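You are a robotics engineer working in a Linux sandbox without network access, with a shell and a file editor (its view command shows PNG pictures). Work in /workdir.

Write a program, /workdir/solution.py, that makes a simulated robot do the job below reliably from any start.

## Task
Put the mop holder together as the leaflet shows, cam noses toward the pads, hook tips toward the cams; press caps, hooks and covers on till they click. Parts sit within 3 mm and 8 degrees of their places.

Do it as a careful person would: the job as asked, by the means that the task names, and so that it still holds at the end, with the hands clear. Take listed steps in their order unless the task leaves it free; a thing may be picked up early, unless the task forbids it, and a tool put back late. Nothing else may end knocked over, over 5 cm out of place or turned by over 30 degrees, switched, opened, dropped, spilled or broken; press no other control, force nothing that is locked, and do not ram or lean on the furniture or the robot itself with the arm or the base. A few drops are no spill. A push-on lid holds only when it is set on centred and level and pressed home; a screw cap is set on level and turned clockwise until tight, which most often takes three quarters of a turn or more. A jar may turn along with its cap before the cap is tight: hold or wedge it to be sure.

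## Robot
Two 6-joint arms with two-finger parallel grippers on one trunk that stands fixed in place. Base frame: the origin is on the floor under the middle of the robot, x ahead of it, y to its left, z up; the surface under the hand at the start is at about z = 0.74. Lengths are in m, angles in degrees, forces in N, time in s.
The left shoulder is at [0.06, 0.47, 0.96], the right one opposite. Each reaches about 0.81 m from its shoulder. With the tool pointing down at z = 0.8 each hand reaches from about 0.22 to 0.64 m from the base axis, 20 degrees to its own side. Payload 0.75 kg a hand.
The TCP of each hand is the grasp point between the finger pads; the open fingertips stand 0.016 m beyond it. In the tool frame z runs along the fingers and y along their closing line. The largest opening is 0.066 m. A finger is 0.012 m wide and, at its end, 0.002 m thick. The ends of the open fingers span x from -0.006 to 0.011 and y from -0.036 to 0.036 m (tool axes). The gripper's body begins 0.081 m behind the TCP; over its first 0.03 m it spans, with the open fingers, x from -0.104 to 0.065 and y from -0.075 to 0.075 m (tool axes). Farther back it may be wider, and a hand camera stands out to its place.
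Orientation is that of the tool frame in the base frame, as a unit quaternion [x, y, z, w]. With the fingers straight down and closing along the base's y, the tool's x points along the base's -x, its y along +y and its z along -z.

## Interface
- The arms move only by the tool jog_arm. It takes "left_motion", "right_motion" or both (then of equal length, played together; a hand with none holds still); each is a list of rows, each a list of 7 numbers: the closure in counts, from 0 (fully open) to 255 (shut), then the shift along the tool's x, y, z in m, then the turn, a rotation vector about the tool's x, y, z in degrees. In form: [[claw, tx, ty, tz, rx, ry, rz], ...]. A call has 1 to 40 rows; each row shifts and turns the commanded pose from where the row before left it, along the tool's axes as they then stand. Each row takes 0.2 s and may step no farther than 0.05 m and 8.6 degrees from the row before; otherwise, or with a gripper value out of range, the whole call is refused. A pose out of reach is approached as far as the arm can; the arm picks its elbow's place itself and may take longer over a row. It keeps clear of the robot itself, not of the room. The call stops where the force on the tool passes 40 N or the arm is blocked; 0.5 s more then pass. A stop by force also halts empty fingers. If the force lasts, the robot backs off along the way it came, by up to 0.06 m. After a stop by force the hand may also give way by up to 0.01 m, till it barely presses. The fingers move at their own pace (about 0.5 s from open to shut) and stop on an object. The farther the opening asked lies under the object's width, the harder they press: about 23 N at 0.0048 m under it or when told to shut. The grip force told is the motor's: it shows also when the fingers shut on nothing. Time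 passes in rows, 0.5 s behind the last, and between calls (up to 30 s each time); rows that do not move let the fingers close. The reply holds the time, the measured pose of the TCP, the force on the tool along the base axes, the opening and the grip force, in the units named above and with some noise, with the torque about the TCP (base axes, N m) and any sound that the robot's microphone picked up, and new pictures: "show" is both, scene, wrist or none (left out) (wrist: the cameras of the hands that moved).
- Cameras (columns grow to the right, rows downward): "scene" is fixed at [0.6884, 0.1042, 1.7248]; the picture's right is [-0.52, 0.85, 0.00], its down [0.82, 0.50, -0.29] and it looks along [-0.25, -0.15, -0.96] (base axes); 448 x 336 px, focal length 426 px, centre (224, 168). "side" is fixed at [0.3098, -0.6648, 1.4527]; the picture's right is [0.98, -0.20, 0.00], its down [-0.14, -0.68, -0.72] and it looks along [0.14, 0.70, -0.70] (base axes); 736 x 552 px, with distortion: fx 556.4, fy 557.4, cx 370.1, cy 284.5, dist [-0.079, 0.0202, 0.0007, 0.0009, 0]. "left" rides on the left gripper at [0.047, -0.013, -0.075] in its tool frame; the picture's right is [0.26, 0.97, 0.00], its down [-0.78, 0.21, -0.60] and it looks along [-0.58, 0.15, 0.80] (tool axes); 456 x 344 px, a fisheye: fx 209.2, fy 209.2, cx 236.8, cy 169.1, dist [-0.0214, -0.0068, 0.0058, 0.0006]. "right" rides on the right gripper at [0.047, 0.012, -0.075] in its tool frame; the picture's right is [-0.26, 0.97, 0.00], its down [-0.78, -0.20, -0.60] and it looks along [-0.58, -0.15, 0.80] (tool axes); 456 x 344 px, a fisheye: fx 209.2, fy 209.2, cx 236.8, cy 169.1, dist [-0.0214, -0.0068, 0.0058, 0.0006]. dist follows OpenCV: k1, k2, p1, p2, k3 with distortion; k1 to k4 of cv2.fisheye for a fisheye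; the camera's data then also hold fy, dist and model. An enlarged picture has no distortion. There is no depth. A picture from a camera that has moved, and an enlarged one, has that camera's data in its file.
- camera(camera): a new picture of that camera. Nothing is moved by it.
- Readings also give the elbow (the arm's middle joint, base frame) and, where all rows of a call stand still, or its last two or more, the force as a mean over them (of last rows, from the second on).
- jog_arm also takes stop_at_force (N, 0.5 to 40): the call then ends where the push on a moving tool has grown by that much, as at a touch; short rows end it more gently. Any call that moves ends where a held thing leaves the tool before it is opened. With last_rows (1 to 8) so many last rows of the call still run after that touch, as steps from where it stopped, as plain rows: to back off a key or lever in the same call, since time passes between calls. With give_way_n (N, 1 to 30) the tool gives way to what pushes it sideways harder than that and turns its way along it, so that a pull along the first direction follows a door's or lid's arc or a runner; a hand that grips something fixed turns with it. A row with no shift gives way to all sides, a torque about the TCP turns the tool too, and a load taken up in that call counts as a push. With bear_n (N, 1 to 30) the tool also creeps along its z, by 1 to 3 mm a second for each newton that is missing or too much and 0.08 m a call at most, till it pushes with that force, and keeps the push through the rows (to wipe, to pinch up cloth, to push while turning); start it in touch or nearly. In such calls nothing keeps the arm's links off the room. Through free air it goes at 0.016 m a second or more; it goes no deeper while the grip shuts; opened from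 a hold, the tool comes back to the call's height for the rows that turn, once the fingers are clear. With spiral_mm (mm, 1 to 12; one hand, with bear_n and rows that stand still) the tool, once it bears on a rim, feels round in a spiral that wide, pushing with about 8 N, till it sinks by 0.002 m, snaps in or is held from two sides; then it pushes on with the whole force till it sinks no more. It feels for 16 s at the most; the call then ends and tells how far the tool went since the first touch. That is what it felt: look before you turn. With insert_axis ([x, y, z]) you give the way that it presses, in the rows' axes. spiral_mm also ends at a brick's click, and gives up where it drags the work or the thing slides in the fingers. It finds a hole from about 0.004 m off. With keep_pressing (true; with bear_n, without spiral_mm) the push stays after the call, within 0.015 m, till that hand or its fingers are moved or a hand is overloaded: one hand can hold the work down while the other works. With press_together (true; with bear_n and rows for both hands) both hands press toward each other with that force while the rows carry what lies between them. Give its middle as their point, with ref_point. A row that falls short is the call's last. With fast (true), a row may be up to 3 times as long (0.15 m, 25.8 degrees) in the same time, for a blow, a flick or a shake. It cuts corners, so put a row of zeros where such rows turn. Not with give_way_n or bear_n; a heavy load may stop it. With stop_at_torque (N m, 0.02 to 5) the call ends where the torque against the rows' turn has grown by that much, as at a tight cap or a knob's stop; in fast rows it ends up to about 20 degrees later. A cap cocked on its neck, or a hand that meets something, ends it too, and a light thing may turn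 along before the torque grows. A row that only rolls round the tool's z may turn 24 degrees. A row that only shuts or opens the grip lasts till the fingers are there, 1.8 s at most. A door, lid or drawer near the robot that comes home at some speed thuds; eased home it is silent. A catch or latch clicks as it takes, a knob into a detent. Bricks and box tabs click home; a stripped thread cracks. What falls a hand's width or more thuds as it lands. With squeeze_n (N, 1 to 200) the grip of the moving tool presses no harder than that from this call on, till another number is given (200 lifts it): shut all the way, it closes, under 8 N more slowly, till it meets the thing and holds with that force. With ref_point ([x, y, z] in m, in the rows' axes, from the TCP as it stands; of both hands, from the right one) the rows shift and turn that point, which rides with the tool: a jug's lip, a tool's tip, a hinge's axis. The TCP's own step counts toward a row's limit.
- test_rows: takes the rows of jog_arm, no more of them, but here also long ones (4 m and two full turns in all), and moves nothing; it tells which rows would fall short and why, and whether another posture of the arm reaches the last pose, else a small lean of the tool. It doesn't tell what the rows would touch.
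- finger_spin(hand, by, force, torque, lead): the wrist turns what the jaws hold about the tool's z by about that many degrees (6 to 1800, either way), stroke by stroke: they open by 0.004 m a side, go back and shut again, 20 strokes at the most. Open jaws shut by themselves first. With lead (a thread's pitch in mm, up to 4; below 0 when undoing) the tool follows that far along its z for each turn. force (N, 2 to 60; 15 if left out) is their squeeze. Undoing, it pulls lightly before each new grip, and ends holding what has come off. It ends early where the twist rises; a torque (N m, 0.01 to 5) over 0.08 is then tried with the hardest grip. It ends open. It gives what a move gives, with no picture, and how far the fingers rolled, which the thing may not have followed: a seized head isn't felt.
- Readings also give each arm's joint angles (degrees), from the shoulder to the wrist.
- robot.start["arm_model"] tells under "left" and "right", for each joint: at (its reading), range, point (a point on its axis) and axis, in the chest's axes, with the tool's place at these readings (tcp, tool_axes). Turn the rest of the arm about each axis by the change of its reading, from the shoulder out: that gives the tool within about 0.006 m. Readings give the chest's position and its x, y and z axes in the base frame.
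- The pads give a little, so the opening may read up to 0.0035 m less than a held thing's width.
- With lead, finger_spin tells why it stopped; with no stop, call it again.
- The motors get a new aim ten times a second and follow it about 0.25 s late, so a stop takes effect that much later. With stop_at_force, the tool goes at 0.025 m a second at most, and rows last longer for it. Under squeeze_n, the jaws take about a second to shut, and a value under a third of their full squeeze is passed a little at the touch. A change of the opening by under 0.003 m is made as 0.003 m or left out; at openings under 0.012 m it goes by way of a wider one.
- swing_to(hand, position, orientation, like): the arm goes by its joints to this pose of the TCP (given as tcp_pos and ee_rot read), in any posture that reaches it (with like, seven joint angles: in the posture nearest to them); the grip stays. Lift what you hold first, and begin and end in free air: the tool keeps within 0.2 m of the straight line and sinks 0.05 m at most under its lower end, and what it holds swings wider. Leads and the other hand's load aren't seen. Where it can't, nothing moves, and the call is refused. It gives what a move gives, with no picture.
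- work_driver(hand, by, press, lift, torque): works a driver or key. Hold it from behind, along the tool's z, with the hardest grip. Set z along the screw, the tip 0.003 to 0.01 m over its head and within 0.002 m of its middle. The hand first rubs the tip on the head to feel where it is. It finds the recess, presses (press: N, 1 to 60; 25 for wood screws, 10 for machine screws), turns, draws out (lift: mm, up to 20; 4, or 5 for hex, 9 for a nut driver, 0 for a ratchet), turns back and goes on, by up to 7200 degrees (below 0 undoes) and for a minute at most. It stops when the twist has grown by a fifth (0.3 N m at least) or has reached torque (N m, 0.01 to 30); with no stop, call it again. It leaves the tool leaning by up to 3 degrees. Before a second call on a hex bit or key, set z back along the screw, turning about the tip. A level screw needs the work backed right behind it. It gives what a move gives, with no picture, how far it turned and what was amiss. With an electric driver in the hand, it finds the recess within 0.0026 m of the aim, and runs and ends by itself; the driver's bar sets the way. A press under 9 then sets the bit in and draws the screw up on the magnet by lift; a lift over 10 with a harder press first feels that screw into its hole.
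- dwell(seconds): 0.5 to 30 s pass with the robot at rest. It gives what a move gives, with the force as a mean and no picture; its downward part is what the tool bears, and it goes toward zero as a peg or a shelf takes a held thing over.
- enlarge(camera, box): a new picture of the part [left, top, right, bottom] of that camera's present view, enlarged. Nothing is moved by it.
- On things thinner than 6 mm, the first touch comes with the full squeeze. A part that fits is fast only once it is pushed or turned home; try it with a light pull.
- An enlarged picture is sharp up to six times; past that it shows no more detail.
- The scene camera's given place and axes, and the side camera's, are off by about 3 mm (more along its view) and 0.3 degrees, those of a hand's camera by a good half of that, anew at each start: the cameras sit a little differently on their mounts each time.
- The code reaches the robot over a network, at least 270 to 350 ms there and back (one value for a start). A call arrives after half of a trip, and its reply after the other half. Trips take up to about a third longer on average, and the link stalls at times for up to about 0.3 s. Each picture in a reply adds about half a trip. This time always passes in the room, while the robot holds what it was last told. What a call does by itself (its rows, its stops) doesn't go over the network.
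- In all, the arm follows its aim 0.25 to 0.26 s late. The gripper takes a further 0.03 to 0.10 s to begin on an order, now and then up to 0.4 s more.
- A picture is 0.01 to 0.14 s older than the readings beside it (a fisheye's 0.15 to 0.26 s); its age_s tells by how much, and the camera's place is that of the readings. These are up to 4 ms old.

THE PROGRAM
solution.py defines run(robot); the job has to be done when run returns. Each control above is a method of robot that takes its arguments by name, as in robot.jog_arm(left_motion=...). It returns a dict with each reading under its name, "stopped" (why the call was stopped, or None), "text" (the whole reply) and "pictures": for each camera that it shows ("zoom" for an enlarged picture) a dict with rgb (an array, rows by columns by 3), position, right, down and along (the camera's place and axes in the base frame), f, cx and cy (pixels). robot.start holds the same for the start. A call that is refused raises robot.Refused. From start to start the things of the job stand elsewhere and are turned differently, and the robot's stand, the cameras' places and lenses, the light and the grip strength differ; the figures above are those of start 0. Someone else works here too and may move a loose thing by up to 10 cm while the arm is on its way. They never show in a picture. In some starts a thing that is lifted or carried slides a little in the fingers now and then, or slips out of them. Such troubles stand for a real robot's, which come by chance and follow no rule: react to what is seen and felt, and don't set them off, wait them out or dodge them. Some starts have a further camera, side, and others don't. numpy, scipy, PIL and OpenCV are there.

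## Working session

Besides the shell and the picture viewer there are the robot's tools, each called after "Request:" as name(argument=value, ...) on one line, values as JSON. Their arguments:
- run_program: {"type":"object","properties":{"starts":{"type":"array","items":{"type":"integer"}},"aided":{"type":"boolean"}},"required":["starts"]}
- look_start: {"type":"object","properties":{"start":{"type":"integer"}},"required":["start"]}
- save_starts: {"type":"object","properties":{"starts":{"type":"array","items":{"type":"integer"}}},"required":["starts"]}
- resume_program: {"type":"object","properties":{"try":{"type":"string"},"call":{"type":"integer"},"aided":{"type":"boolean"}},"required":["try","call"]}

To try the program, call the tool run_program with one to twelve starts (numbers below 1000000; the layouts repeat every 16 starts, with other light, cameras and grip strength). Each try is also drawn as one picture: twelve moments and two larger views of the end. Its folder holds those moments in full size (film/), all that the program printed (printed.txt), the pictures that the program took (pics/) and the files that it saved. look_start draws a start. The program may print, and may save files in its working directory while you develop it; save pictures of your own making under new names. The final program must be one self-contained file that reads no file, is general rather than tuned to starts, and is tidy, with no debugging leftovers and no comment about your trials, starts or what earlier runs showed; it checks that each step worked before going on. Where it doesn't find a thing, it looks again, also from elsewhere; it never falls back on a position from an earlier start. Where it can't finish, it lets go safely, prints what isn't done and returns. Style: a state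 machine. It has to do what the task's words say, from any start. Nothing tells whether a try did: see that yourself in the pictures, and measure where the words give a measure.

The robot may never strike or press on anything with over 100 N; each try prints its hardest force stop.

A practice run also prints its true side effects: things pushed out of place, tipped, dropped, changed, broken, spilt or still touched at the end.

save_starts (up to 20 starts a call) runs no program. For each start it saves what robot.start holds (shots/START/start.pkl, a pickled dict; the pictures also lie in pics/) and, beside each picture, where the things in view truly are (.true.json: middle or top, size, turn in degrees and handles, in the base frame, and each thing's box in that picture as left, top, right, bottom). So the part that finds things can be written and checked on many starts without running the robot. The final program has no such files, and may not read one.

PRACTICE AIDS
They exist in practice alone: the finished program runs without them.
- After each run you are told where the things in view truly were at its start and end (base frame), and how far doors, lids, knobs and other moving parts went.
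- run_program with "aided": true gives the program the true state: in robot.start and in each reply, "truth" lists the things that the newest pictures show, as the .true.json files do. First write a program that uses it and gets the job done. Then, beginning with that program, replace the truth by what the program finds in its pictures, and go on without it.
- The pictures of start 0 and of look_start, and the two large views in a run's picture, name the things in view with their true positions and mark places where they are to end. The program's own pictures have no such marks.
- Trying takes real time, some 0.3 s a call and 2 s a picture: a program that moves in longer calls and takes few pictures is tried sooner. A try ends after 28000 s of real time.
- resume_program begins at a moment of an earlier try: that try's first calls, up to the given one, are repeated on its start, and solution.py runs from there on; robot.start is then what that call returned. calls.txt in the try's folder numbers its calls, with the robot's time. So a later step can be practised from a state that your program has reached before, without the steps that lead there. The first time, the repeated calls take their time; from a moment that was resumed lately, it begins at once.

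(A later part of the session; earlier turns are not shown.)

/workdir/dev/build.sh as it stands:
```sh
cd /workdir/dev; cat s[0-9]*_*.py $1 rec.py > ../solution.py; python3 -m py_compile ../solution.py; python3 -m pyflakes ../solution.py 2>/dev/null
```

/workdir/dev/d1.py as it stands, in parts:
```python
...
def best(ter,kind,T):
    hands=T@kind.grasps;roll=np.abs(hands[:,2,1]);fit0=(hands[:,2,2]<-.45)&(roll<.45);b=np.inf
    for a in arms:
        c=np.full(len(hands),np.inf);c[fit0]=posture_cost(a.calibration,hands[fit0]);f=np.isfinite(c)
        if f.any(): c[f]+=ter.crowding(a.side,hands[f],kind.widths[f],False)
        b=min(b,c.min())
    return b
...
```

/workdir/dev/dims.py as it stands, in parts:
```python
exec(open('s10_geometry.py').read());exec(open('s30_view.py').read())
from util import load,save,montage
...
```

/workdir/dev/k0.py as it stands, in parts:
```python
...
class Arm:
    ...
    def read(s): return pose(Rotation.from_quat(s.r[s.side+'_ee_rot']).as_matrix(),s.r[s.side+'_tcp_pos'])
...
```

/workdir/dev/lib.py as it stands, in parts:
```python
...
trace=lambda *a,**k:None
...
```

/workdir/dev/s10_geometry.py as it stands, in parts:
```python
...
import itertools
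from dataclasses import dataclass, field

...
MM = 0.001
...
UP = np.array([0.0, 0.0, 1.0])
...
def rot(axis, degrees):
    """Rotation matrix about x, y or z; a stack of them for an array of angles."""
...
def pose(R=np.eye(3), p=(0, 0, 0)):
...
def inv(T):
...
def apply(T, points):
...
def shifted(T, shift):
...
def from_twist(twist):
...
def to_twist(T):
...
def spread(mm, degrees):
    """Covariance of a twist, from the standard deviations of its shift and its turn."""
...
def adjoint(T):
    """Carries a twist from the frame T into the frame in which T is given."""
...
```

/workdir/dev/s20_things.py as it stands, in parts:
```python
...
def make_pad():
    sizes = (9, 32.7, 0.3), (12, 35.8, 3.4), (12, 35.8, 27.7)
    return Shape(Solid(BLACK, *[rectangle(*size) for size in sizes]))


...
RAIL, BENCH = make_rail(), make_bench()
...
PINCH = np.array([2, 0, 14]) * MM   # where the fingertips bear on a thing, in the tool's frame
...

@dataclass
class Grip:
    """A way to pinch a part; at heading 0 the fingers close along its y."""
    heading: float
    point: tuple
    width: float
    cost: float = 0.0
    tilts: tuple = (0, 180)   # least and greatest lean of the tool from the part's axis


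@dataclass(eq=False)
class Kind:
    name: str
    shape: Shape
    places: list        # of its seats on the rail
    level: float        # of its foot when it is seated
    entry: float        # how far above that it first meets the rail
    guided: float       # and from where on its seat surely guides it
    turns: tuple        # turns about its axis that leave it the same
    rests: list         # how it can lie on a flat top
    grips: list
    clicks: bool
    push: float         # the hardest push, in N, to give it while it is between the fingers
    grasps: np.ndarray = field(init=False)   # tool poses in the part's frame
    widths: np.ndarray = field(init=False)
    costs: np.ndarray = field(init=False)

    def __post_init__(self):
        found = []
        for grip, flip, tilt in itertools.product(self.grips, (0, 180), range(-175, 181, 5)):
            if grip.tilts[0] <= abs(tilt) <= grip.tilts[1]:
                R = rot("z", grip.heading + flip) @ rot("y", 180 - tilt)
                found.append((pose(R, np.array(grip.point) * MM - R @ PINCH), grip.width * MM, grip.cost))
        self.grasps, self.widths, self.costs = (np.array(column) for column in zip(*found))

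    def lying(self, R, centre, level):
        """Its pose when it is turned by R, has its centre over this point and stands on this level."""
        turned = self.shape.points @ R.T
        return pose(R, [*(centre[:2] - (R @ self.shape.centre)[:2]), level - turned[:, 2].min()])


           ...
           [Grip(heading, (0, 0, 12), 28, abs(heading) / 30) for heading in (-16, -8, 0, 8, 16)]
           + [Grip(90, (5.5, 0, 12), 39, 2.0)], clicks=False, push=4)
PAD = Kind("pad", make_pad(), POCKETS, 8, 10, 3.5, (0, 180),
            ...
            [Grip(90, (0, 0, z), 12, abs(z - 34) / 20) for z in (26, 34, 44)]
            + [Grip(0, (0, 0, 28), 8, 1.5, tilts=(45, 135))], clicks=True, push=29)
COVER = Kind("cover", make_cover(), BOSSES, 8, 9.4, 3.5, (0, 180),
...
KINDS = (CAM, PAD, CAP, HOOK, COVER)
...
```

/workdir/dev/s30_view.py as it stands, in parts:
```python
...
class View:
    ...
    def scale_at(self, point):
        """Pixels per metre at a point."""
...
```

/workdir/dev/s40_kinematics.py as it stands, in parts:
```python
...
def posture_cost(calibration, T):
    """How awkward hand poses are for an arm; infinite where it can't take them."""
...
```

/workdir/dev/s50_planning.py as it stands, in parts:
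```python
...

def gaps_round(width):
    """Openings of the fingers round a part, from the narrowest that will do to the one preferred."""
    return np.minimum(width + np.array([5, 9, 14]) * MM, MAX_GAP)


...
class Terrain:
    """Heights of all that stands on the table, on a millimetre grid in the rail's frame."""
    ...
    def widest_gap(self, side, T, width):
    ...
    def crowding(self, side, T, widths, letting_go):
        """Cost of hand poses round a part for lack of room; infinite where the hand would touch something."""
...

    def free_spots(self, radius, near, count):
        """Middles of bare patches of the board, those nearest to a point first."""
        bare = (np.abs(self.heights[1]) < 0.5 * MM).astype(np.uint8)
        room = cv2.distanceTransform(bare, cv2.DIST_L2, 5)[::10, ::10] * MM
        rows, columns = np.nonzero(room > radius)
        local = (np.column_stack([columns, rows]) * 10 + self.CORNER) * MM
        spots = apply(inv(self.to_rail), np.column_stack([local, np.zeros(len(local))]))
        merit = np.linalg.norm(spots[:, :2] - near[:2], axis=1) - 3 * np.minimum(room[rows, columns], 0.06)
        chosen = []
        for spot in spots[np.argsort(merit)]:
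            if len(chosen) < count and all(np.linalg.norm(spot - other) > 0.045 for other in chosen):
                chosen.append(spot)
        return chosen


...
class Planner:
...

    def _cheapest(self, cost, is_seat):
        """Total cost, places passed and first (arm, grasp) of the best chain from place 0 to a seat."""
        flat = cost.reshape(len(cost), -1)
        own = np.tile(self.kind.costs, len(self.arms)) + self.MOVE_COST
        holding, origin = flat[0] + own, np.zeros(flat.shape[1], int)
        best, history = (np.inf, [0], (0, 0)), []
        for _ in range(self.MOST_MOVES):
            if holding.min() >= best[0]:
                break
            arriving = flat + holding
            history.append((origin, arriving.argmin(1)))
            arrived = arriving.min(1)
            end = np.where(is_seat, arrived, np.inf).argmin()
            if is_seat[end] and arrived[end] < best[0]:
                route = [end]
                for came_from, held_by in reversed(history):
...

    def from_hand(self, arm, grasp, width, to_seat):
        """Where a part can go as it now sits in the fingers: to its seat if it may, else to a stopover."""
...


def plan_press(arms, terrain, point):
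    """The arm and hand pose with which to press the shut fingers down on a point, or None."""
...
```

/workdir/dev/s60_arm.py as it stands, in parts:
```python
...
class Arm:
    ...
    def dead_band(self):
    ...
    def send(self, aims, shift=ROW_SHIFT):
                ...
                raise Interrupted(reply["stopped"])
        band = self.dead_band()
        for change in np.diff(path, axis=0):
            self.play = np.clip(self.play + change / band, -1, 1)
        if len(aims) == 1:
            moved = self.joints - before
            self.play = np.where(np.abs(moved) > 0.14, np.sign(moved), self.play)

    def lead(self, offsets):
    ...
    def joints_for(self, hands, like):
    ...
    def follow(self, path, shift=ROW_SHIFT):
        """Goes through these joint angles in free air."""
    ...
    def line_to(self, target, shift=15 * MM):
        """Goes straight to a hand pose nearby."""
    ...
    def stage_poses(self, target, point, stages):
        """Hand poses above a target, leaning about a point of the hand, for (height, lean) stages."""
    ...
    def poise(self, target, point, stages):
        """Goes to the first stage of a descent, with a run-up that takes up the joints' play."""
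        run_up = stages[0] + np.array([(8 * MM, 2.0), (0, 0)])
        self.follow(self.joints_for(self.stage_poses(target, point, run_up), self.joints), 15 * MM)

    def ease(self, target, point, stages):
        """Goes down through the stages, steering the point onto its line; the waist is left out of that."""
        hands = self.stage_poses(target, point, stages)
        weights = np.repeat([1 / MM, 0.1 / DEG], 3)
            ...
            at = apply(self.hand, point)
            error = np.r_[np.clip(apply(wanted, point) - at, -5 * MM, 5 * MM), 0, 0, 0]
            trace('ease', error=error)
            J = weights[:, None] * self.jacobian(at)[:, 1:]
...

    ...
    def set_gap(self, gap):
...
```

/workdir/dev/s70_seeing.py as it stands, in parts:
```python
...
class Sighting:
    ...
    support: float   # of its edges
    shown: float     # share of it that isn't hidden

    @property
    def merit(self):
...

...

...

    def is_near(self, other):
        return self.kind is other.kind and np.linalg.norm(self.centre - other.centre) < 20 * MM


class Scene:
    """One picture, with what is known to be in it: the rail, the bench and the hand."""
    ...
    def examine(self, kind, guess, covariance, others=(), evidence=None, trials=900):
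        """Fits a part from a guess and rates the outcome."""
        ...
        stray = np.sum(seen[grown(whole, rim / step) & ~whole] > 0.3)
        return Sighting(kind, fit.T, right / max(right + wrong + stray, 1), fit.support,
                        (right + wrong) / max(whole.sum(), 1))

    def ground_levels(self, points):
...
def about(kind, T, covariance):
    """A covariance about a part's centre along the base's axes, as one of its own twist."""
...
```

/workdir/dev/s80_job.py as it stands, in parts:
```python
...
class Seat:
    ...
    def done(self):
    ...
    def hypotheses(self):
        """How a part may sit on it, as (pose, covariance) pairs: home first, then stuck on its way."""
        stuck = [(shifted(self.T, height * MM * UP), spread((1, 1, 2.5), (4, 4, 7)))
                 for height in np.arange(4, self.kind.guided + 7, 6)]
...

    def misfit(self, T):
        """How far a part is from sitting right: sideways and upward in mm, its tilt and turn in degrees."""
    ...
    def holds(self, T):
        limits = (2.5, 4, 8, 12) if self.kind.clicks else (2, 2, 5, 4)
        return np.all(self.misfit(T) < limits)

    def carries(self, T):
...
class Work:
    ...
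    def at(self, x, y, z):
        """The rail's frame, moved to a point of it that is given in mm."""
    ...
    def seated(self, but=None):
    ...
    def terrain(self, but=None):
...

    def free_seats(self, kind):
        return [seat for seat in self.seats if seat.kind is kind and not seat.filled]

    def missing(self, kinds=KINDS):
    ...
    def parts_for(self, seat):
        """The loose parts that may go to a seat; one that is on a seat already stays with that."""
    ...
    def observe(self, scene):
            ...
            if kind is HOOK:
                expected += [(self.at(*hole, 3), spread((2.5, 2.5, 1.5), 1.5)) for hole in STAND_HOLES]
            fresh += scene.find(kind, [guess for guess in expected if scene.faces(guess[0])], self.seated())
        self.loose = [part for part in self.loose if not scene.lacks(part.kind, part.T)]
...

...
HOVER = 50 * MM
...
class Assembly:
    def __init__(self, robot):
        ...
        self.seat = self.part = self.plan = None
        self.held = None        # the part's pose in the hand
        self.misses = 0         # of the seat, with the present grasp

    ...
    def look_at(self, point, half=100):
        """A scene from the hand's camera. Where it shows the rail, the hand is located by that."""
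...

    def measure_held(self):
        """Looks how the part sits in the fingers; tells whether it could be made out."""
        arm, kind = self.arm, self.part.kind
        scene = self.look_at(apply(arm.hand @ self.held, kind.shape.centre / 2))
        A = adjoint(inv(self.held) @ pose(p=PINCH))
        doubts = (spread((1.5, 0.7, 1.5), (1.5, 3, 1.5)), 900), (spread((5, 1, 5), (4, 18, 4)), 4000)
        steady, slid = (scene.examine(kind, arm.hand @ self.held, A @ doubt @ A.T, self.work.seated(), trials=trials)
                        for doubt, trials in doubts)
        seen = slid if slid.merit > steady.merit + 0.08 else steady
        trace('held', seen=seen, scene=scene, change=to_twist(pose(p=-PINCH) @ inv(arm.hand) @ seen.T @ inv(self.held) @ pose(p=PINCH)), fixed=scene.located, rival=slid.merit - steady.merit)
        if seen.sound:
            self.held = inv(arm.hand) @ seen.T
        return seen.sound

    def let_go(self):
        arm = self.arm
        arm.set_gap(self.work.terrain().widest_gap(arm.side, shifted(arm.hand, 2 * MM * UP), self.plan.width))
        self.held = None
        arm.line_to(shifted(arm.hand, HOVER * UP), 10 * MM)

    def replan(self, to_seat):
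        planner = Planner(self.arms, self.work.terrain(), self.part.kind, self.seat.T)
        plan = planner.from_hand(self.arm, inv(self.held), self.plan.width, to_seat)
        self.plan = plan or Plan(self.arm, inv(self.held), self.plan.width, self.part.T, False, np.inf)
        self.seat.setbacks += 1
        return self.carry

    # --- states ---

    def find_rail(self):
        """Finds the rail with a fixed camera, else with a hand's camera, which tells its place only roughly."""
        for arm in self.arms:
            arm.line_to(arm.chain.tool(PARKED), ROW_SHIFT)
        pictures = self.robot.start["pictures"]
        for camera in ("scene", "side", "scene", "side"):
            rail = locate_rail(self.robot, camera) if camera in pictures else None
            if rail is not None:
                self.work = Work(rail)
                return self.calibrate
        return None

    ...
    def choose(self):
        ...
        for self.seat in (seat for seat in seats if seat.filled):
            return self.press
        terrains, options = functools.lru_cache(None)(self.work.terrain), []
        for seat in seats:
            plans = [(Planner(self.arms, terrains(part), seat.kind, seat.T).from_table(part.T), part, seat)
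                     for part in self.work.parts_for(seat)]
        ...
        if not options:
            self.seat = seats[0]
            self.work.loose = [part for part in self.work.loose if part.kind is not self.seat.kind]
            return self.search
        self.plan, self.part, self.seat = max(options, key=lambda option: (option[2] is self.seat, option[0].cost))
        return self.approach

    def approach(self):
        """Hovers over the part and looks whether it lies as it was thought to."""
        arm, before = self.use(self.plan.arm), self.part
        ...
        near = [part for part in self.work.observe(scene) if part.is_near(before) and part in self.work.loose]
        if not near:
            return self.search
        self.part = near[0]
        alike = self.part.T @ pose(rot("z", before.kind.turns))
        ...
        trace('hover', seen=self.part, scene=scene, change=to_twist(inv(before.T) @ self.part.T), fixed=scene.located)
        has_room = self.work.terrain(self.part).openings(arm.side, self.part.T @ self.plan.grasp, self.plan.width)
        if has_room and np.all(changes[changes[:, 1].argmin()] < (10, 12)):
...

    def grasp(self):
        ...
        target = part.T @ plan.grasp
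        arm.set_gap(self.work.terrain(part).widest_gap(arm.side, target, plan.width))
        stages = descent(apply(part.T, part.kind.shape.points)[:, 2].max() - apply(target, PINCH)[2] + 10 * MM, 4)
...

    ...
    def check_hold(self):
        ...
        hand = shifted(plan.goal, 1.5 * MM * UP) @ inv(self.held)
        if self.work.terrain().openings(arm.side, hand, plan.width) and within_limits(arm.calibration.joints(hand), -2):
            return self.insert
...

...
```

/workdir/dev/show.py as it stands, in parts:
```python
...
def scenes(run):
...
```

```bash
cd /workdir/dev && mkdir -p bak14 && cp s[0-9]*_*.py bak14/ && python3 - <<'EOF'
import re
def sub(f,a,b,n=1):
    s=open(f).read();assert s.count(a)>=1,(f,a);
    if n==1: assert s.count(a)==1,(f,a,s.count(a))
    open(f,'w').write(s.replace(a,b))
f='s20_things.py'
sub(f,"(12, 35.8, 3.4), (12, 35.8, 27.7)","(12, 35.8, 3.4), (12, 35.8, 27.2), (10.4, 34.2, 28)")
sub(f,'''    tilts: tuple = (0, 180)   # least and greatest lean of the tool from the part's axis
''','''    tilts: tuple = (0, 180)   # least and greatest lean of the tool from the part's axis
    overhang: float = 0.0     # how far the part juts out above the fingers
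''')
sub(f,'''    grasps: np.ndarray = field(init=False)   # tool poses in the part's frame
    widths: np.ndarray = field(init=False)
''','''    slack: tuple = (2.5, 4, 8, 12)           # mm sideways and upward, degrees of tilt and turn on its seat
    grasps: np.ndarray = field(init=False)   # tool poses in the part's frame
    widths: np.ndarray = field(init=False)   # between the shut fingers
    spans: np.ndarray = field(init=False)    # that the open fingers have to pass
''')
sub(f,'''                found.append((pose(R, np.array(grip.point) * MM - R @ PINCH), grip.width * MM, grip.cost))
        self.grasps, self.widths, self.costs =''','''                found.append((pose(R, np.array(grip.point) * MM - R @ PINCH), grip.width * MM,
                              (grip.width + 2 * grip.overhang) * MM, grip.cost))
        self.grasps, self.widths, self.spans, self.costs =''')
sub(f,"39, 2.0)], clicks=False, push=4)","39, 2.0)], clicks=False, push=4, slack=(2, 2, 4, 4.5))")
sub(f,"           clicks=False, push=4)","           clicks=False, push=4, slack=(1.4, 1.6, 2.5, 2))")
sub(f,"tilts=(45, 135))]","tilts=(45, 135), overhang=12)]")
f='s50_planning.py'
s=open(f).read()
a=s.index('def gaps_round');b=s.index('    def free_spots')
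s=s[:a]+re.sub(r'\bwidth(s?)\b',r'span\1',s[a:b])+s[b:]
a=s.index('@dataclass\nclass Plan:');b=s.index('    def _cheapest')
s=s[:a]+'''@dataclass
class Plan:
    """The next move of a part: this arm takes it with this grasp, to its seat or to a stopover."""
    arm: object
    grasp: np.ndarray
    width: float
    span: float
    goal: np.ndarray
    final: bool
    cost: float


class Planner:
    """Finds the cheapest chain of moves that brings a part to a seat.

    Where no one grasp of one arm will do, the part is set down on the board in between,
    which hands it to the other arm or turns it over.
    """

    MOVE_COST, SEAT_WEIGHT, MOST_MOVES = 5.0, 2.0, 4

    def __init__(self, arms, terrain, kind, seat):
        self.arms, self.terrain, self.kind = arms, terrain, kind
        self.seats = seat @ pose(rot("z", kind.turns))
        between = np.mean([arm.chain.shoulder for arm in arms], 0) + (0.32, 0, 0)
        spots = terrain.free_spots(kind.shape.radius + 12 * MM, between, 4)
        self.stopovers = np.array([kind.lying(rot("z", yaw) @ rest, spot, spot[2]) for spot in spots
                                   for rest in kind.rests for yaw in range(0, 360, 20)]).reshape(-1, 4, 4)

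    def hand_cost(self, arm, hands):
        """The postures' cost, and more for hand poses like those that have failed."""
        cost = posture_cost(arm.calibration, hands)
        for failed in arm.failures:
            near = np.linalg.norm(hands[:, :3, 3] - failed[:3, 3], axis=1) < 15 * MM
            cost += 2.0 * (near & (np.sum(hands[:, :3, :3] * failed[:3, :3], (1, 2)) > 2.85))
        return cost

    def grasp_costs(self, place, most_roll):
        """The cost for each arm of each grasp of a part at this place, whatever stands round it."""
        hands = place @ self.kind.grasps
        roll = np.abs(hands[:, 2, 1])
        fit = (hands[:, 2, 2] < -0.45) & (roll < most_roll)
        cost = np.full((len(self.arms), len(hands)), np.inf)
        for arm, row in zip(self.arms, cost):
            row[fit] = self.hand_cost(arm, hands[fit]) + 6 * roll[fit]
        return cost

    def add_crowding(self, cost, place, letting_go=False):
        for arm, row in zip(self.arms, cost):
            fit = np.isfinite(row)
            row[fit] += self.terrain.crowding(arm.side, place @ self.kind.grasps[fit], self.kind.spans[fit], letting_go)
        return cost

    def pickup_cost(self, start):
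        return self.add_crowding(self.grasp_costs(start, 0.45), start).min()

    def from_table(self, start, fewest_moves=1):
        """The first move for a part that lies at start."""
        kind = self.kind
        places = np.vstack([start[None], self.seats, self.stopovers])
        is_seat = np.r_[False, [True] * len(self.seats), [False] * len(self.stopovers)].astype(bool)
        cost = np.array([self.grasp_costs(start, 0.45)] + [self.grasp_costs(place, 0.05) for place in places[1:]])
        weight = np.where(is_seat, self.SEAT_WEIGHT, 1.0)[:, None, None]
        unchecked = set(range(len(places)))
        while True:
            total, route, (a, g) = self._cheapest(cost * weight, is_seat, fewest_moves)
            if not np.isfinite(total):
                return None
            if not unchecked & set(route):
                return Plan(self.arms[a], kind.grasps[g], kind.widths[g], kind.spans[g], places[route[1]],
                            is_seat[route[1]], total)
            for number in unchecked & set(route):
                unchecked.remove(number)
                self.add_crowding(cost[number], places[number], is_seat[number])

'''+s[b:]
open(f,'w').write(s)
sub(f,"def _cheapest(self, cost, is_seat):","def _cheapest(self, cost, is_seat, fewest_moves):")
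sub(f,"if is_seat[end] and arrived[end] < best[0]:","if is_seat[end] and arrived[end] < best[0] and len(history) >= fewest_moves:")
s=open(f).read();a=s.index('    def from_hand');b=s.index('def plan_press')
s=s[:a]+'''    def from_hand(self, plan, to_seat):
        """Where a part that is held by a plan's grasp can go: to its seat if it may, else to a stopover."""
        places = np.vstack([self.seats, self.stopovers])
        is_seat = np.arange(len(places)) < len(self.seats)
        hands = shifted(places @ plan.grasp, MM * UP)
        cost = self.hand_cost(plan.arm, hands) + np.where(is_seat, 0 if to_seat else np.inf, 20 - 5 * places[:, 2, 2])
        fit = np.isfinite(cost)
        cost[fit] += self.terrain.crowding(plan.arm.side, hands[fit], np.full(fit.sum(), plan.span), True)
        best = cost.argmin()
        return replace(plan, goal=places[best], final=is_seat[best]) if np.isfinite(cost[best]) else None


'''+s[b:]
open(f,'w').write(s)
sub('s10_geometry.py','import dataclass, field','import dataclass, field, replace')
f='s60_arm.py'
sub(f,'''        band = self.dead_band()
        for change in np.diff(path, axis=0):
            self.play = np.clip(self.play + change / band, -1, 1)
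        if len(aims) == 1:
            moved = self.joints - before
            self.play = np.where(np.abs(moved) > 0.14, np.sign(moved), self.play)
''','''        band, changes, moved = self.dead_band(), np.diff(path, axis=0), self.joints - before
        for change in changes:
            self.play = np.clip(self.play + change / band, -1, 1)
        one_way = np.abs(changes.sum(0)) >= 0.99 * np.abs(changes).sum(0)
        self.play = np.where(one_way & (np.abs(moved) > 0.14), np.sign(moved), self.play)
''')
sub(f,'''        run_up = stages[0] + np.array([(8 * MM, 2.0), (0, 0)])
        self.follow(self.joints_for(self.stage_poses(target, point, run_up), self.joints), 15 * MM)
''','''        run_up, first = self.stage_poses(target, point, stages[0] + np.array([(8 * MM, 2.0), (0, 0)]))
        self.line_to(run_up)
        for _ in range(3):
            self.line_to(first)
            if np.linalg.norm(apply(self.hand, point) - apply(first, point)) < 4 * MM:
                break
''')
sub(f,'''        """Goes down through the stages, steering the point onto its line; the waist is left out of that."""
''','''        """Goes down through the stages, unless it is held up. All joints but the waist steer the point."""
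''')
sub(f,'''            error = np.r_[np.clip(apply(wanted, point) - at, -5 * MM, 5 * MM), 0, 0, 0]
''','''            if at[2] > apply(wanted, point)[2] + 7 * MM:
                break
            error = np.r_[np.clip(apply(wanted, point) - at, -5 * MM, 5 * MM), 0, 0, 0]
''')
f='s70_seeing.py'
sub(f,'''    shown: float     # share of it that isn't hidden
''','''    shown: float     # share of it that isn't hidden
    information: np.ndarray   # of a twist in its own frame
''')
sub(f,'''        return Sighting(kind, fit.T, right / max(right + wrong + stray, 1), fit.support,
                        (right + wrong) / max(whole.sum(), 1))
''','''        redundancy = 1 + fit.count * (0.08 * MM * view.scale_at(fit.T[:3, 3])) ** 2
        return Sighting(kind, fit.T, right / max(right + wrong + stray, 1), fit.support,
                        (right + wrong) / max(whole.sum(), 1), fit.information / redundancy)
''')
sub(f,'''    def is_near(self, other):
''','''    def weighed_against(self, expected, covariance):
        """The likeliest pose, given an expected one, and the chi square of their difference."""
        twist = to_twist(inv(expected) @ self.T)
        step = np.linalg.solve(self.information + np.linalg.inv(covariance), self.information @ twist)
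        return expected @ from_twist(step), twist @ self.information @ (twist - step)

    def is_near(self, other):
''')
EOF
cat > h4.py <<'EOF'
from show import *
# compare raw and weighed in-hand estimates against the grasp-time pose
for r in ('014_start33','014_start34','014_start40'):
    ref=None
    for c,e in scenes(r).items():
        if e['held'] is None: ref=None;continue
        if not e['seen'] or e['seen'][0][2]!='held': continue
        if ref is None: ref=e['held']
        k=e['K']
        if k.name not in sys.argv[1:]: continue
        sc=Scene(e['view'],e['rail'],e['hb']);A=adjoint(inv(ref)@pose(p=PINCH));P=A@spread((1.5,1,1.5),(1.5,1.5,1.5))@A.T
        s=sc.examine(k,e['hand']@ref,P,e['sb']);T,chi=s.weighed_against(e['hand']@ref,P)
        f=lambda T:(to_twist(inv(e['hand']@ref)@T)*U).round(1)
        print(r[-2:],c,k.name,'o%.2f s%.2f'%(s.overlap,s.support),f(s.T),f(T),'chi %.1f'%chi)
EOF
python3 h4.py pad hook | sed 's/  */ /g' | head -70
```

```text
33 248 pad o0.90 s0.83 [0.1 0.9 0.5 0.5 0.1 0.3] [-0. 0.9 0.4 0.5 0.1 0.2] chi 0.8
33 252 pad o0.94 s0.83 [ 0.2 0.9 0.5 0.5 -0.1 0.4] [ 0.2 0.8 0.5 0.5 -0.1 0.3] chi 0.8
33 254 pad o0.92 s0.81 [0.3 0.8 0.6 0.4 0.2 0.6] [0.2 0.8 0.5 0.4 0. 0.3] chi 0.8
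33 279 pad o0.96 s0.81 [-0.3 0.5 0.1 -0.8 -0.2 0.4] [-0.2 0.6 0.1 -0.3 -0.2 -0. ] chi 0.7
33 283 pad o0.96 s0.69 [-1.3 0.3 -1.7 -0.6 -2.9 0.4] [-0.8 0.2 -0.9 -0.4 -1.2 0.3] chi 3.7
33 285 pad o0.87 s0.67 [-1.2 0.2 -1.6 -1. -2.9 0.8] [-0.8 0.2 -0.8 -0.6 -1. 0.5] chi 3.4
33 310 pad o0.97 s0.80 [-0.5 -0.3 0.6 2.4 1. 0.7] [-0.4 -0.7 0.6 1.2 0.9 0. ] chi 2.9
33 314 pad o0.84 s0.75 [-0.4 0.7 0.2 -0.4 1.6 -0.6] [-0.3 0.8 0.3 -0.1 1.2 -0.3] chi 1.6
33 316 pad o0.85 s0.77 [ 0.2 -0. -1.8 2.6 3.3 1.1] [-0. -0.2 -0.4 1.7 1.4 0.5] chi 5.4
33 588 hook o0.98 s0.77 [ 0. 0.5 -1.3 0.6 -0. -0.3] [ 0. 0.4 -1.2 0.6 0. -0.2] chi 0.9
33 592 hook o0.93 s0.72 [-0.3 0.4 -2.4 -0.7 0. -0.4] [-0.2 0.2 -1.9 -0.3 0.1 -0.2] chi 2.3
33 613 hook o0.86 s0.79 [-0.2 -0.5 -0.5 -0.9 -0.1 0.1] [-0.2 -0.5 -0.4 -0.4 -0. 0. ] chi 0.3
33 617 hook o0.92 s0.59 [ 0.1 -1.6 -0.3 -1.5 -0.1 -1.7] [ 0.1 -1.7 -0.1 -0.9 0. -0.5] chi 1.3
33 619 hook o0.91 s0.63 [ 0.1 -1.4 -0.5 -1.1 -0.1 -2.2] [ 0. -1.4 -0.3 -0.6 0.1 -0.7] chi 1.3
33 650 hook o0.95 s0.79 [ 0.4 0.5 -0.6 0.8 -0.6 -0.2] [ 0.4 0.5 -0.6 0.7 -0.5 -0.1] chi 0.6
33 654 hook o0.97 s0.66 [ 0.4 0.7 -0.5 1.5 -0.6 -0.2] [ 0.4 0.6 -0.6 1. -0.4 0. ] chi 0.9
33 656 hook o0.96 s0.71 [ 0.4 0.6 -0.8 0.7 -0.4 -0.2] [ 0.3 0.5 -0.7 0.6 -0.3 -0.1] chi 0.5
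34 237 pad o0.96 s0.84 [-0.1 -0.4 0.7 2. 0.3 0.9] [-0. -0.8 0.5 0.9 0.3 0.3] chi 2.2
34 241 pad o0.98 s0.77 [ 0.3 -0. -0.9 2.6 1.5 1.4] [ 0.2 -0.3 -0.2 1.5 0.7 0.7] chi 3.5
34 262 pad o0.90 s0.68 [-0.7 -0. -0.8 3. 0.1 2. ] [-0.6 -0.2 -0.8 2.4 -0.1 1.7] chi 6.1
34 266 pad o0.94 s0.81 [-0. -0. -0.8 3. 0.4 -0.1] [ 0. -0.2 -0.8 2.4 0.2 0. ] chi 3.8
34 268 pad o0.82 s0.71 [-0.5 -1. -5.9 4. -1.9 0.4] [-0.2 -0.2 -2.1 2.7 -1.2 0.7] chi 12.0
34 293 pad o0.83 s0.70 [ 0.5 1.6 -0.9 -0.3 3. 1.3] [ 0.5 1.1 -0.2 -0.9 2.6 1. ] chi 8.3
34 297 pad o0.86 s0.66 [ 0.6 1.6 -1.3 -0.6 2.7 1.2] [ 0.6 1.2 -0.3 -0.8 2.3 1.1] chi 7.9
34 299 pad o0.84 s0.66 [ 0.7 1.2 -1.9 -1.6 2.7 1.3] [ 0.6 1.2 -0.5 -0.9 2.2 1.2] chi 8.6
34 327 pad o0.92 s0.66 [ 0.4 1.5 -0.6 -0.6 1.3 -0.2] [ 0.5 1.6 -0.5 -0.3 1.1 -0.2] chi 2.7
34 331 pad o0.98 s0.59 [ 0.4 2.1 -0.9 0.8 -1.5 0.3] [ 0.1 1.8 -0.9 0.2 -0.9 0.2] chi 2.5
34 333 pad o0.95 s0.52 [ 0.9 2.3 -0.8 1.6 -0.3 -2.3] [ 0.7 1.7 -0.7 0.2 0. -2. ] chi 4.4
40 215 pad o0.93 s0.62 [ 0. 0.4 0.8 -0. 1. 0. ] [ 0.1 0.3 0.6 -0. 0.7 0.1] chi 0.6
40 219 pad o0.81 s0.68 [-0.1 0.2 0.4 0.1 1. -0. ] [-0. 0.1 0.2 0.1 0.7 0. ] chi 0.4
40 221 pad o0.81 s0.65 [ 0.1 0.4 0.7 0.2 0.6 -0. ] [0.2 0.3 0.5 0.2 0.4 0. ] chi 0.4
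40 246 pad o0.93 s0.81 [ 0.1 -0.5 -0.5 0.3 0.4 0.3] [-0. -0.5 -0.3 0. 0.2 0.1] chi 0.5
40 250 pad o0.91 s0.77 [ 0.4 -0.4 -0.8 0.4 0.9 0.7] [ 0.1 -0.5 -0.5 0. 0.5 0.2] chi 0.8
40 252 pad o0.94 s0.79 [-0.1 0.8 -0.3 0. 0.4 0. ] [-0. 0.7 -0.4 0.1 0.4 0.1] chi 0.7
40 288 pad o0.93 s0.66 [-0.4 -1.1 1.1 -0.2 4. 0.2] [-0.3 -1.1 1.2 -0.3 2.8 0.1] chi 7.0
40 292 pad o0.95 s0.81 [-0.7 -1.1 1.2 -0.2 5. 0.1] [-0.5 -1.1 1.4 -0.1 2.9 0.1] chi 8.5
40 313 pad o0.94 s0.86 [-0.4 0.8 0. 0.4 -3.2 -0.4] [-0. 0.8 -0.4 0.5 -1.7 -0.3] chi 3.3
40 317 pad o0.93 s0.81 [-1.4 0.8 0.2 0.3 0.9 -0.7] [-1.2 0.8 0.2 0.4 0.7 -0.3] chi 1.4
40 319 pad o0.92 s0.84 [-1.4 0.8 0.2 0.4 1.1 -0.6] [-1.2 0.8 0.2 0.5 0.8 -0.3] chi 1.4
40 328 pad o0.83 s0.84 [-1.2 0.7 0.2 0.2 1.1 -0.8] [-1.1 0.7 0.2 0.3 0.9 -0.3] chi 1.3
40 330 pad o0.92 s0.86 [-1.4 0.7 0.2 0.2 1.4 -0.5] [-1.2 0.7 0.2 0.2 1. -0.2] chi 1.6
40 531 hook o0.89 s0.80 [ 1.8 0.4 -0.5 1. -1.2 -0.7] [ 1.3 0.4 -0.6 1. -0.7 -0.2] chi 1.5
40 535 hook o0.87 s0.70 [ 2.4 0.2 -0.1 0.8 -1.9 -0.6] [ 1.1 0.2 -0.7 0.8 -0.6 -0.2] chi 1.4
40 537 hook o0.88 s0.71 [ 1.7 0.3 -0.6 0.7 -1.1 -0.9] [ 0.9 0.3 -0.9 0.6 -0.4 -0.3] chi 1.1
40 564 hook o0.87 s0.71 [ 0.3 0.2 0.5 0.1 -0.4 0.1] [ 0.3 0.2 0.4 0.1 -0.4 0.1] chi 0.2
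40 568 hook o0.95 s0.74 [ 0. 0.1 0.4 -0. 0.2 1.1] [ 0. 0.1 0.4 -0. 0.1 0.6] chi 0.4
40 570 hook o0.96 s0.71 [ 0.1 0.1 0.3 -0.1 0. 0.3] [ 0.1 0.1 0.3 -0.1 -0. 0.1] chi 0.1
40 599 hook o0.96 s0.70 [-0.3 -0.1 -0.7 -0.2 0.6 0.4] [-0.3 -0.2 -0.6 -0.1 0.5 0.2] chi 0.3
40 603 hook o0.96 s0.74 [-0.4 -0.2 -0.6 -0.1 0.6 0.7] [-0.3 -0.2 -0.5 -0. 0.5 0.4] chi 0.4
40 605 hook o0.97 s0.78 [-0.4 -0.2 -0.8 -0.3 0.8 0.9] [-0.4 -0.2 -0.6 -0.2 0.6 0.5] chi 0.6
```

```bash
cd /workdir/dev && cat > ed.py <<'EOF'
def sub(f,a,b,n=1):
    s=open(f).read();assert s.count(a)>=1,(f,a);
    if n==1: assert s.count(a)==1,(f,a,s.count(a))
    open(f,'w').write(s.replace(a,b))
def between(f,a,b,new):
    s=open(f).read();i=s.index(a);j=s.index(b,i+1);open(f,'w').write(s[:i]+new+s[j:])
EOF
python3 - <<'EOF'
from ed import *
f='s70_seeing.py'
sub(f,'''        step = np.linalg.solve(self.information + np.linalg.inv(covariance), self.information @ twist)
        return expected @ from_twist(step), twist @ self.information @ (twist - step)
''','''        doubt = covariance + about(self.kind, self.T, spread(0.4, 0.7))
        surprise = np.linalg.solve(np.eye(6) + self.information @ doubt, self.information @ twist)
        return expected @ from_twist(covariance @ surprise), twist @ surprise
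''')
f='s80_job.py'
sub(f,'''        limits = (2.5, 4, 8, 12) if self.kind.clicks else (2, 2, 5, 4)
        return np.all(self.misfit(T) < limits)
''','''        return np.all(self.misfit(T) < self.kind.slack)
''')
sub(f,"spread((1, 1, 2.5), (4, 4, 7))","spread((1.5, 1.5, 2.5), (6, 6, 7))")
sub(f,'''                expected += [(self.at(*hole, 3), spread((2.5, 2.5, 1.5), 1.5)) for hole in STAND_HOLES]
''','''                expected += [(self.at(*hole, level), spread(2.5, lean))
                             for hole in STAND_HOLES for level, lean in ((3, 1.5), (6, 10))]
''')
sub(f,'''    def free_seats(self, kind):
''','''    def terrain_at_turn_of(self, part):
        """The terrain when the part is the last of its kind to be fitted."""
        earlier = KINDS[:KINDS.index(part.kind) + 1]
        return Terrain(self.rail, [(seat.kind.shape, seat.T) for seat in self.seats if seat.kind in earlier]
                       + [(other.kind.shape, other.T) for other in self.loose if other.kind not in earlier])

    def free_seats(self, kind):
''')
sub(f,'''        self.held = None        # the part's pose in the hand
''','''        self.held = None        # the part's pose in the hand, as last seen
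''')
between(f,'    def measure_held','    # --- states','''    def measure_held(self):
        """Looks how the part sits in the fingers; tells whether it could be made out."""
        arm, kind = self.arm, self.part.kind
        scene = self.look_at(apply(arm.hand @ self.held, kind.shape.centre / 2))
        expected, A = arm.hand @ inv(self.plan.grasp), adjoint(self.plan.grasp @ pose(p=PINCH))
        steady, slid = (A @ doubt @ A.T for doubt in (spread((1.5, 0.35, 1.5), 1.5), spread((5, 0.6, 5), (4, 18, 4))))

        def rating(sighting):
            way = apply(sighting.T, kind.shape.points) - apply(expected, kind.shape.points)
            return sighting.merit - 0.009 * np.linalg.norm(way, axis=1).max() / MM

        seen = max((scene.examine(kind, expected, doubt, self.work.seated(), trials=trials)
                    for doubt, trials in ((steady, 900), (slid / 5, 2000), (slid, 4000))), key=rating)
        if seen.sound:
            T, surprise = seen.weighed_against(expected, steady)
            if surprise > 14:
                T = seen.weighed_against(expected, slid)[0]
                self.plan.grasp = inv(T) @ arm.hand
            self.held = inv(arm.hand) @ T
        trace('held', seen=seen, scene=scene, change=to_twist(inv(expected) @ arm.hand @ self.held), fixed=scene.located, chi=seen.weighed_against(expected, steady)[1])
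        return seen.sound

    def let_go(self):
        arm = self.arm
        arm.set_gap(self.work.terrain().widest_gap(arm.side, shifted(arm.hand, 2 * MM * UP), self.plan.span))
        self.held = None
        arm.line_to(shifted(arm.hand, HOVER * UP), 10 * MM)

    def replan(self, to_seat):
        """Finds the held part another goal; at worst it goes back to where it lay."""
        self.plan.grasp = inv(self.held)
        plan = Planner(self.arms, self.work.terrain(), self.part.kind, self.seat.T).from_hand(self.plan, to_seat)
        self.plan = plan or replace(self.plan, goal=self.part.T, final=False)
        self.seat.setbacks += 1
        return self.carry

    def plan_aside(self, part):
        """Plans to set a part down on a bare patch of the board; tells whether that can be done."""
        for seat in self.work.free_seats(part.kind):
            plan = Planner(self.arms, self.work.terrain(part), part.kind, seat.T).from_table(part.T, fewest_moves=2)
            if plan:
                self.plan, self.part, self.seat = plan, part, seat
                return True
        return False

    def gets_cut_off(self, part):
        """Whether a part lies behind the rail so that those fitted before it would be in the hand's way."""
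        seats = self.work.free_seats(part.kind)
        if not seats or seats[0].setbacks > 2 or apply(inv(self.work.rail), part.centre)[1] < RAIL.points[:, 1].max():
            return False
        return Planner(self.arms, self.work.terrain_at_turn_of(part), part.kind, seats[0].T).pickup_cost(part.T) > 8

''')
sub(f,'''            return self.press
        terrains,''','''            return self.press
        if any(self.gets_cut_off(part) and self.plan_aside(part) for part in self.work.loose):
            return self.approach
        terrains,''')
sub(f,'''            self.seat = seats[0]
            self.work.loose = [part for part in self.work.loose if part.kind is not self.seat.kind]
            return self.search
''','''            self.seat = seats[0]
            return self.make_room
''')
sub(f,'''    def approach(self):
''','''    def make_room(self):
        """No part can be taken for the seat: sets aside another part that crowds one, else looks anew."""
        wanted = self.work.parts_for(self.seat)
        self.seat.setbacks += 1
        for part, other in itertools.product(wanted, self.work.loose):
            if other not in wanted and np.linalg.norm(part.centre - other.centre) < 70 * MM and self.plan_aside(other):
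                return self.approach
        self.work.loose = [part for part in self.work.loose if part not in wanted]
        return self.search

    def approach(self):
''')
sub(f,'''        if not near:
            return self.search
''','''        if not near:
            return self.search if self.work.missing([before.kind]) else self.choose
''')
sub(f,"self.part.T @ self.plan.grasp, self.plan.width)","self.part.T @ self.plan.grasp, self.plan.span)")
sub(f,"target, plan.width))","target, plan.span))")
sub(f,"hand, plan.width) and","hand, plan.span) and")
EOF
sed -i 's/kind.widths\[f\]/kind.spans[f]/' d1.py; sh build.sh; python3 p1.py 2 | cut -c1-150
```

```text
START 2 [ 0.56 -0.05]
   cam -120  | l c16.0 w28 tilt -10>-10 | l c9.0 w28 tilt 35>35 q[ 31  60  53  33  46 -62]
   cam -20  | l c17.9 w28 tilt -25>-25 | r c10.7 w28 tilt 40>40 q[ 32  62  50  39  43 -65]
   cam 80  | l c11.7 w28 tilt 5>5 | r c6.6 w28 tilt 20>20 q[ 27  60  48  18  62 -62]
   pad -67  | r c31.7 w36 tilt 55>55 | l c16.0 w12 tilt -45>-45 q[  52   65   45  -47   50 -103]
   pad 33  | r c7.6 w12 tilt 25>25 q[ 42  60  48 -20  55  51]
   pad 133  | r c5.5 w36 tilt 10>10 q[ 25  58  48  10  70 -68]
   cap -120  | l c8.2 w21 tilt 25>25 q[ 37  58  49   5  48 -11]
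   cap -20  | l c12.7 w21 tilt 0>0 | r c7.7 w21 tilt 30>30 q[39 59 48  4 43 -9]
   cap 80  | l c10.7 w21 tilt 10>10 | r c5.6 w21 tilt 15>15 q[33 55 52 -1 58  3]
   hook -120  | r c16.0 w12 tilt -45>32 | l c8.4 w12 tilt -47>30 q[ 48  52  61 -29  49  64]
   hook -20  | r c8.1 w12 tilt 25>25 q[ 48  61  43 -21  61  56]
   hook 80  | r c5.1 w12 tilt 5>5 q[36 55 51 -3 70 37]
   cover -167  | l c16.4 w25 tilt 35>35 | l c7.9 w58 tilt 25>25 q[ 28  60  49  25  61 -73]
   cover 167  | r c6.2 w58 tilt 0>0 q[ 26  56  54   0  70 -64]
7.202714443206787
```

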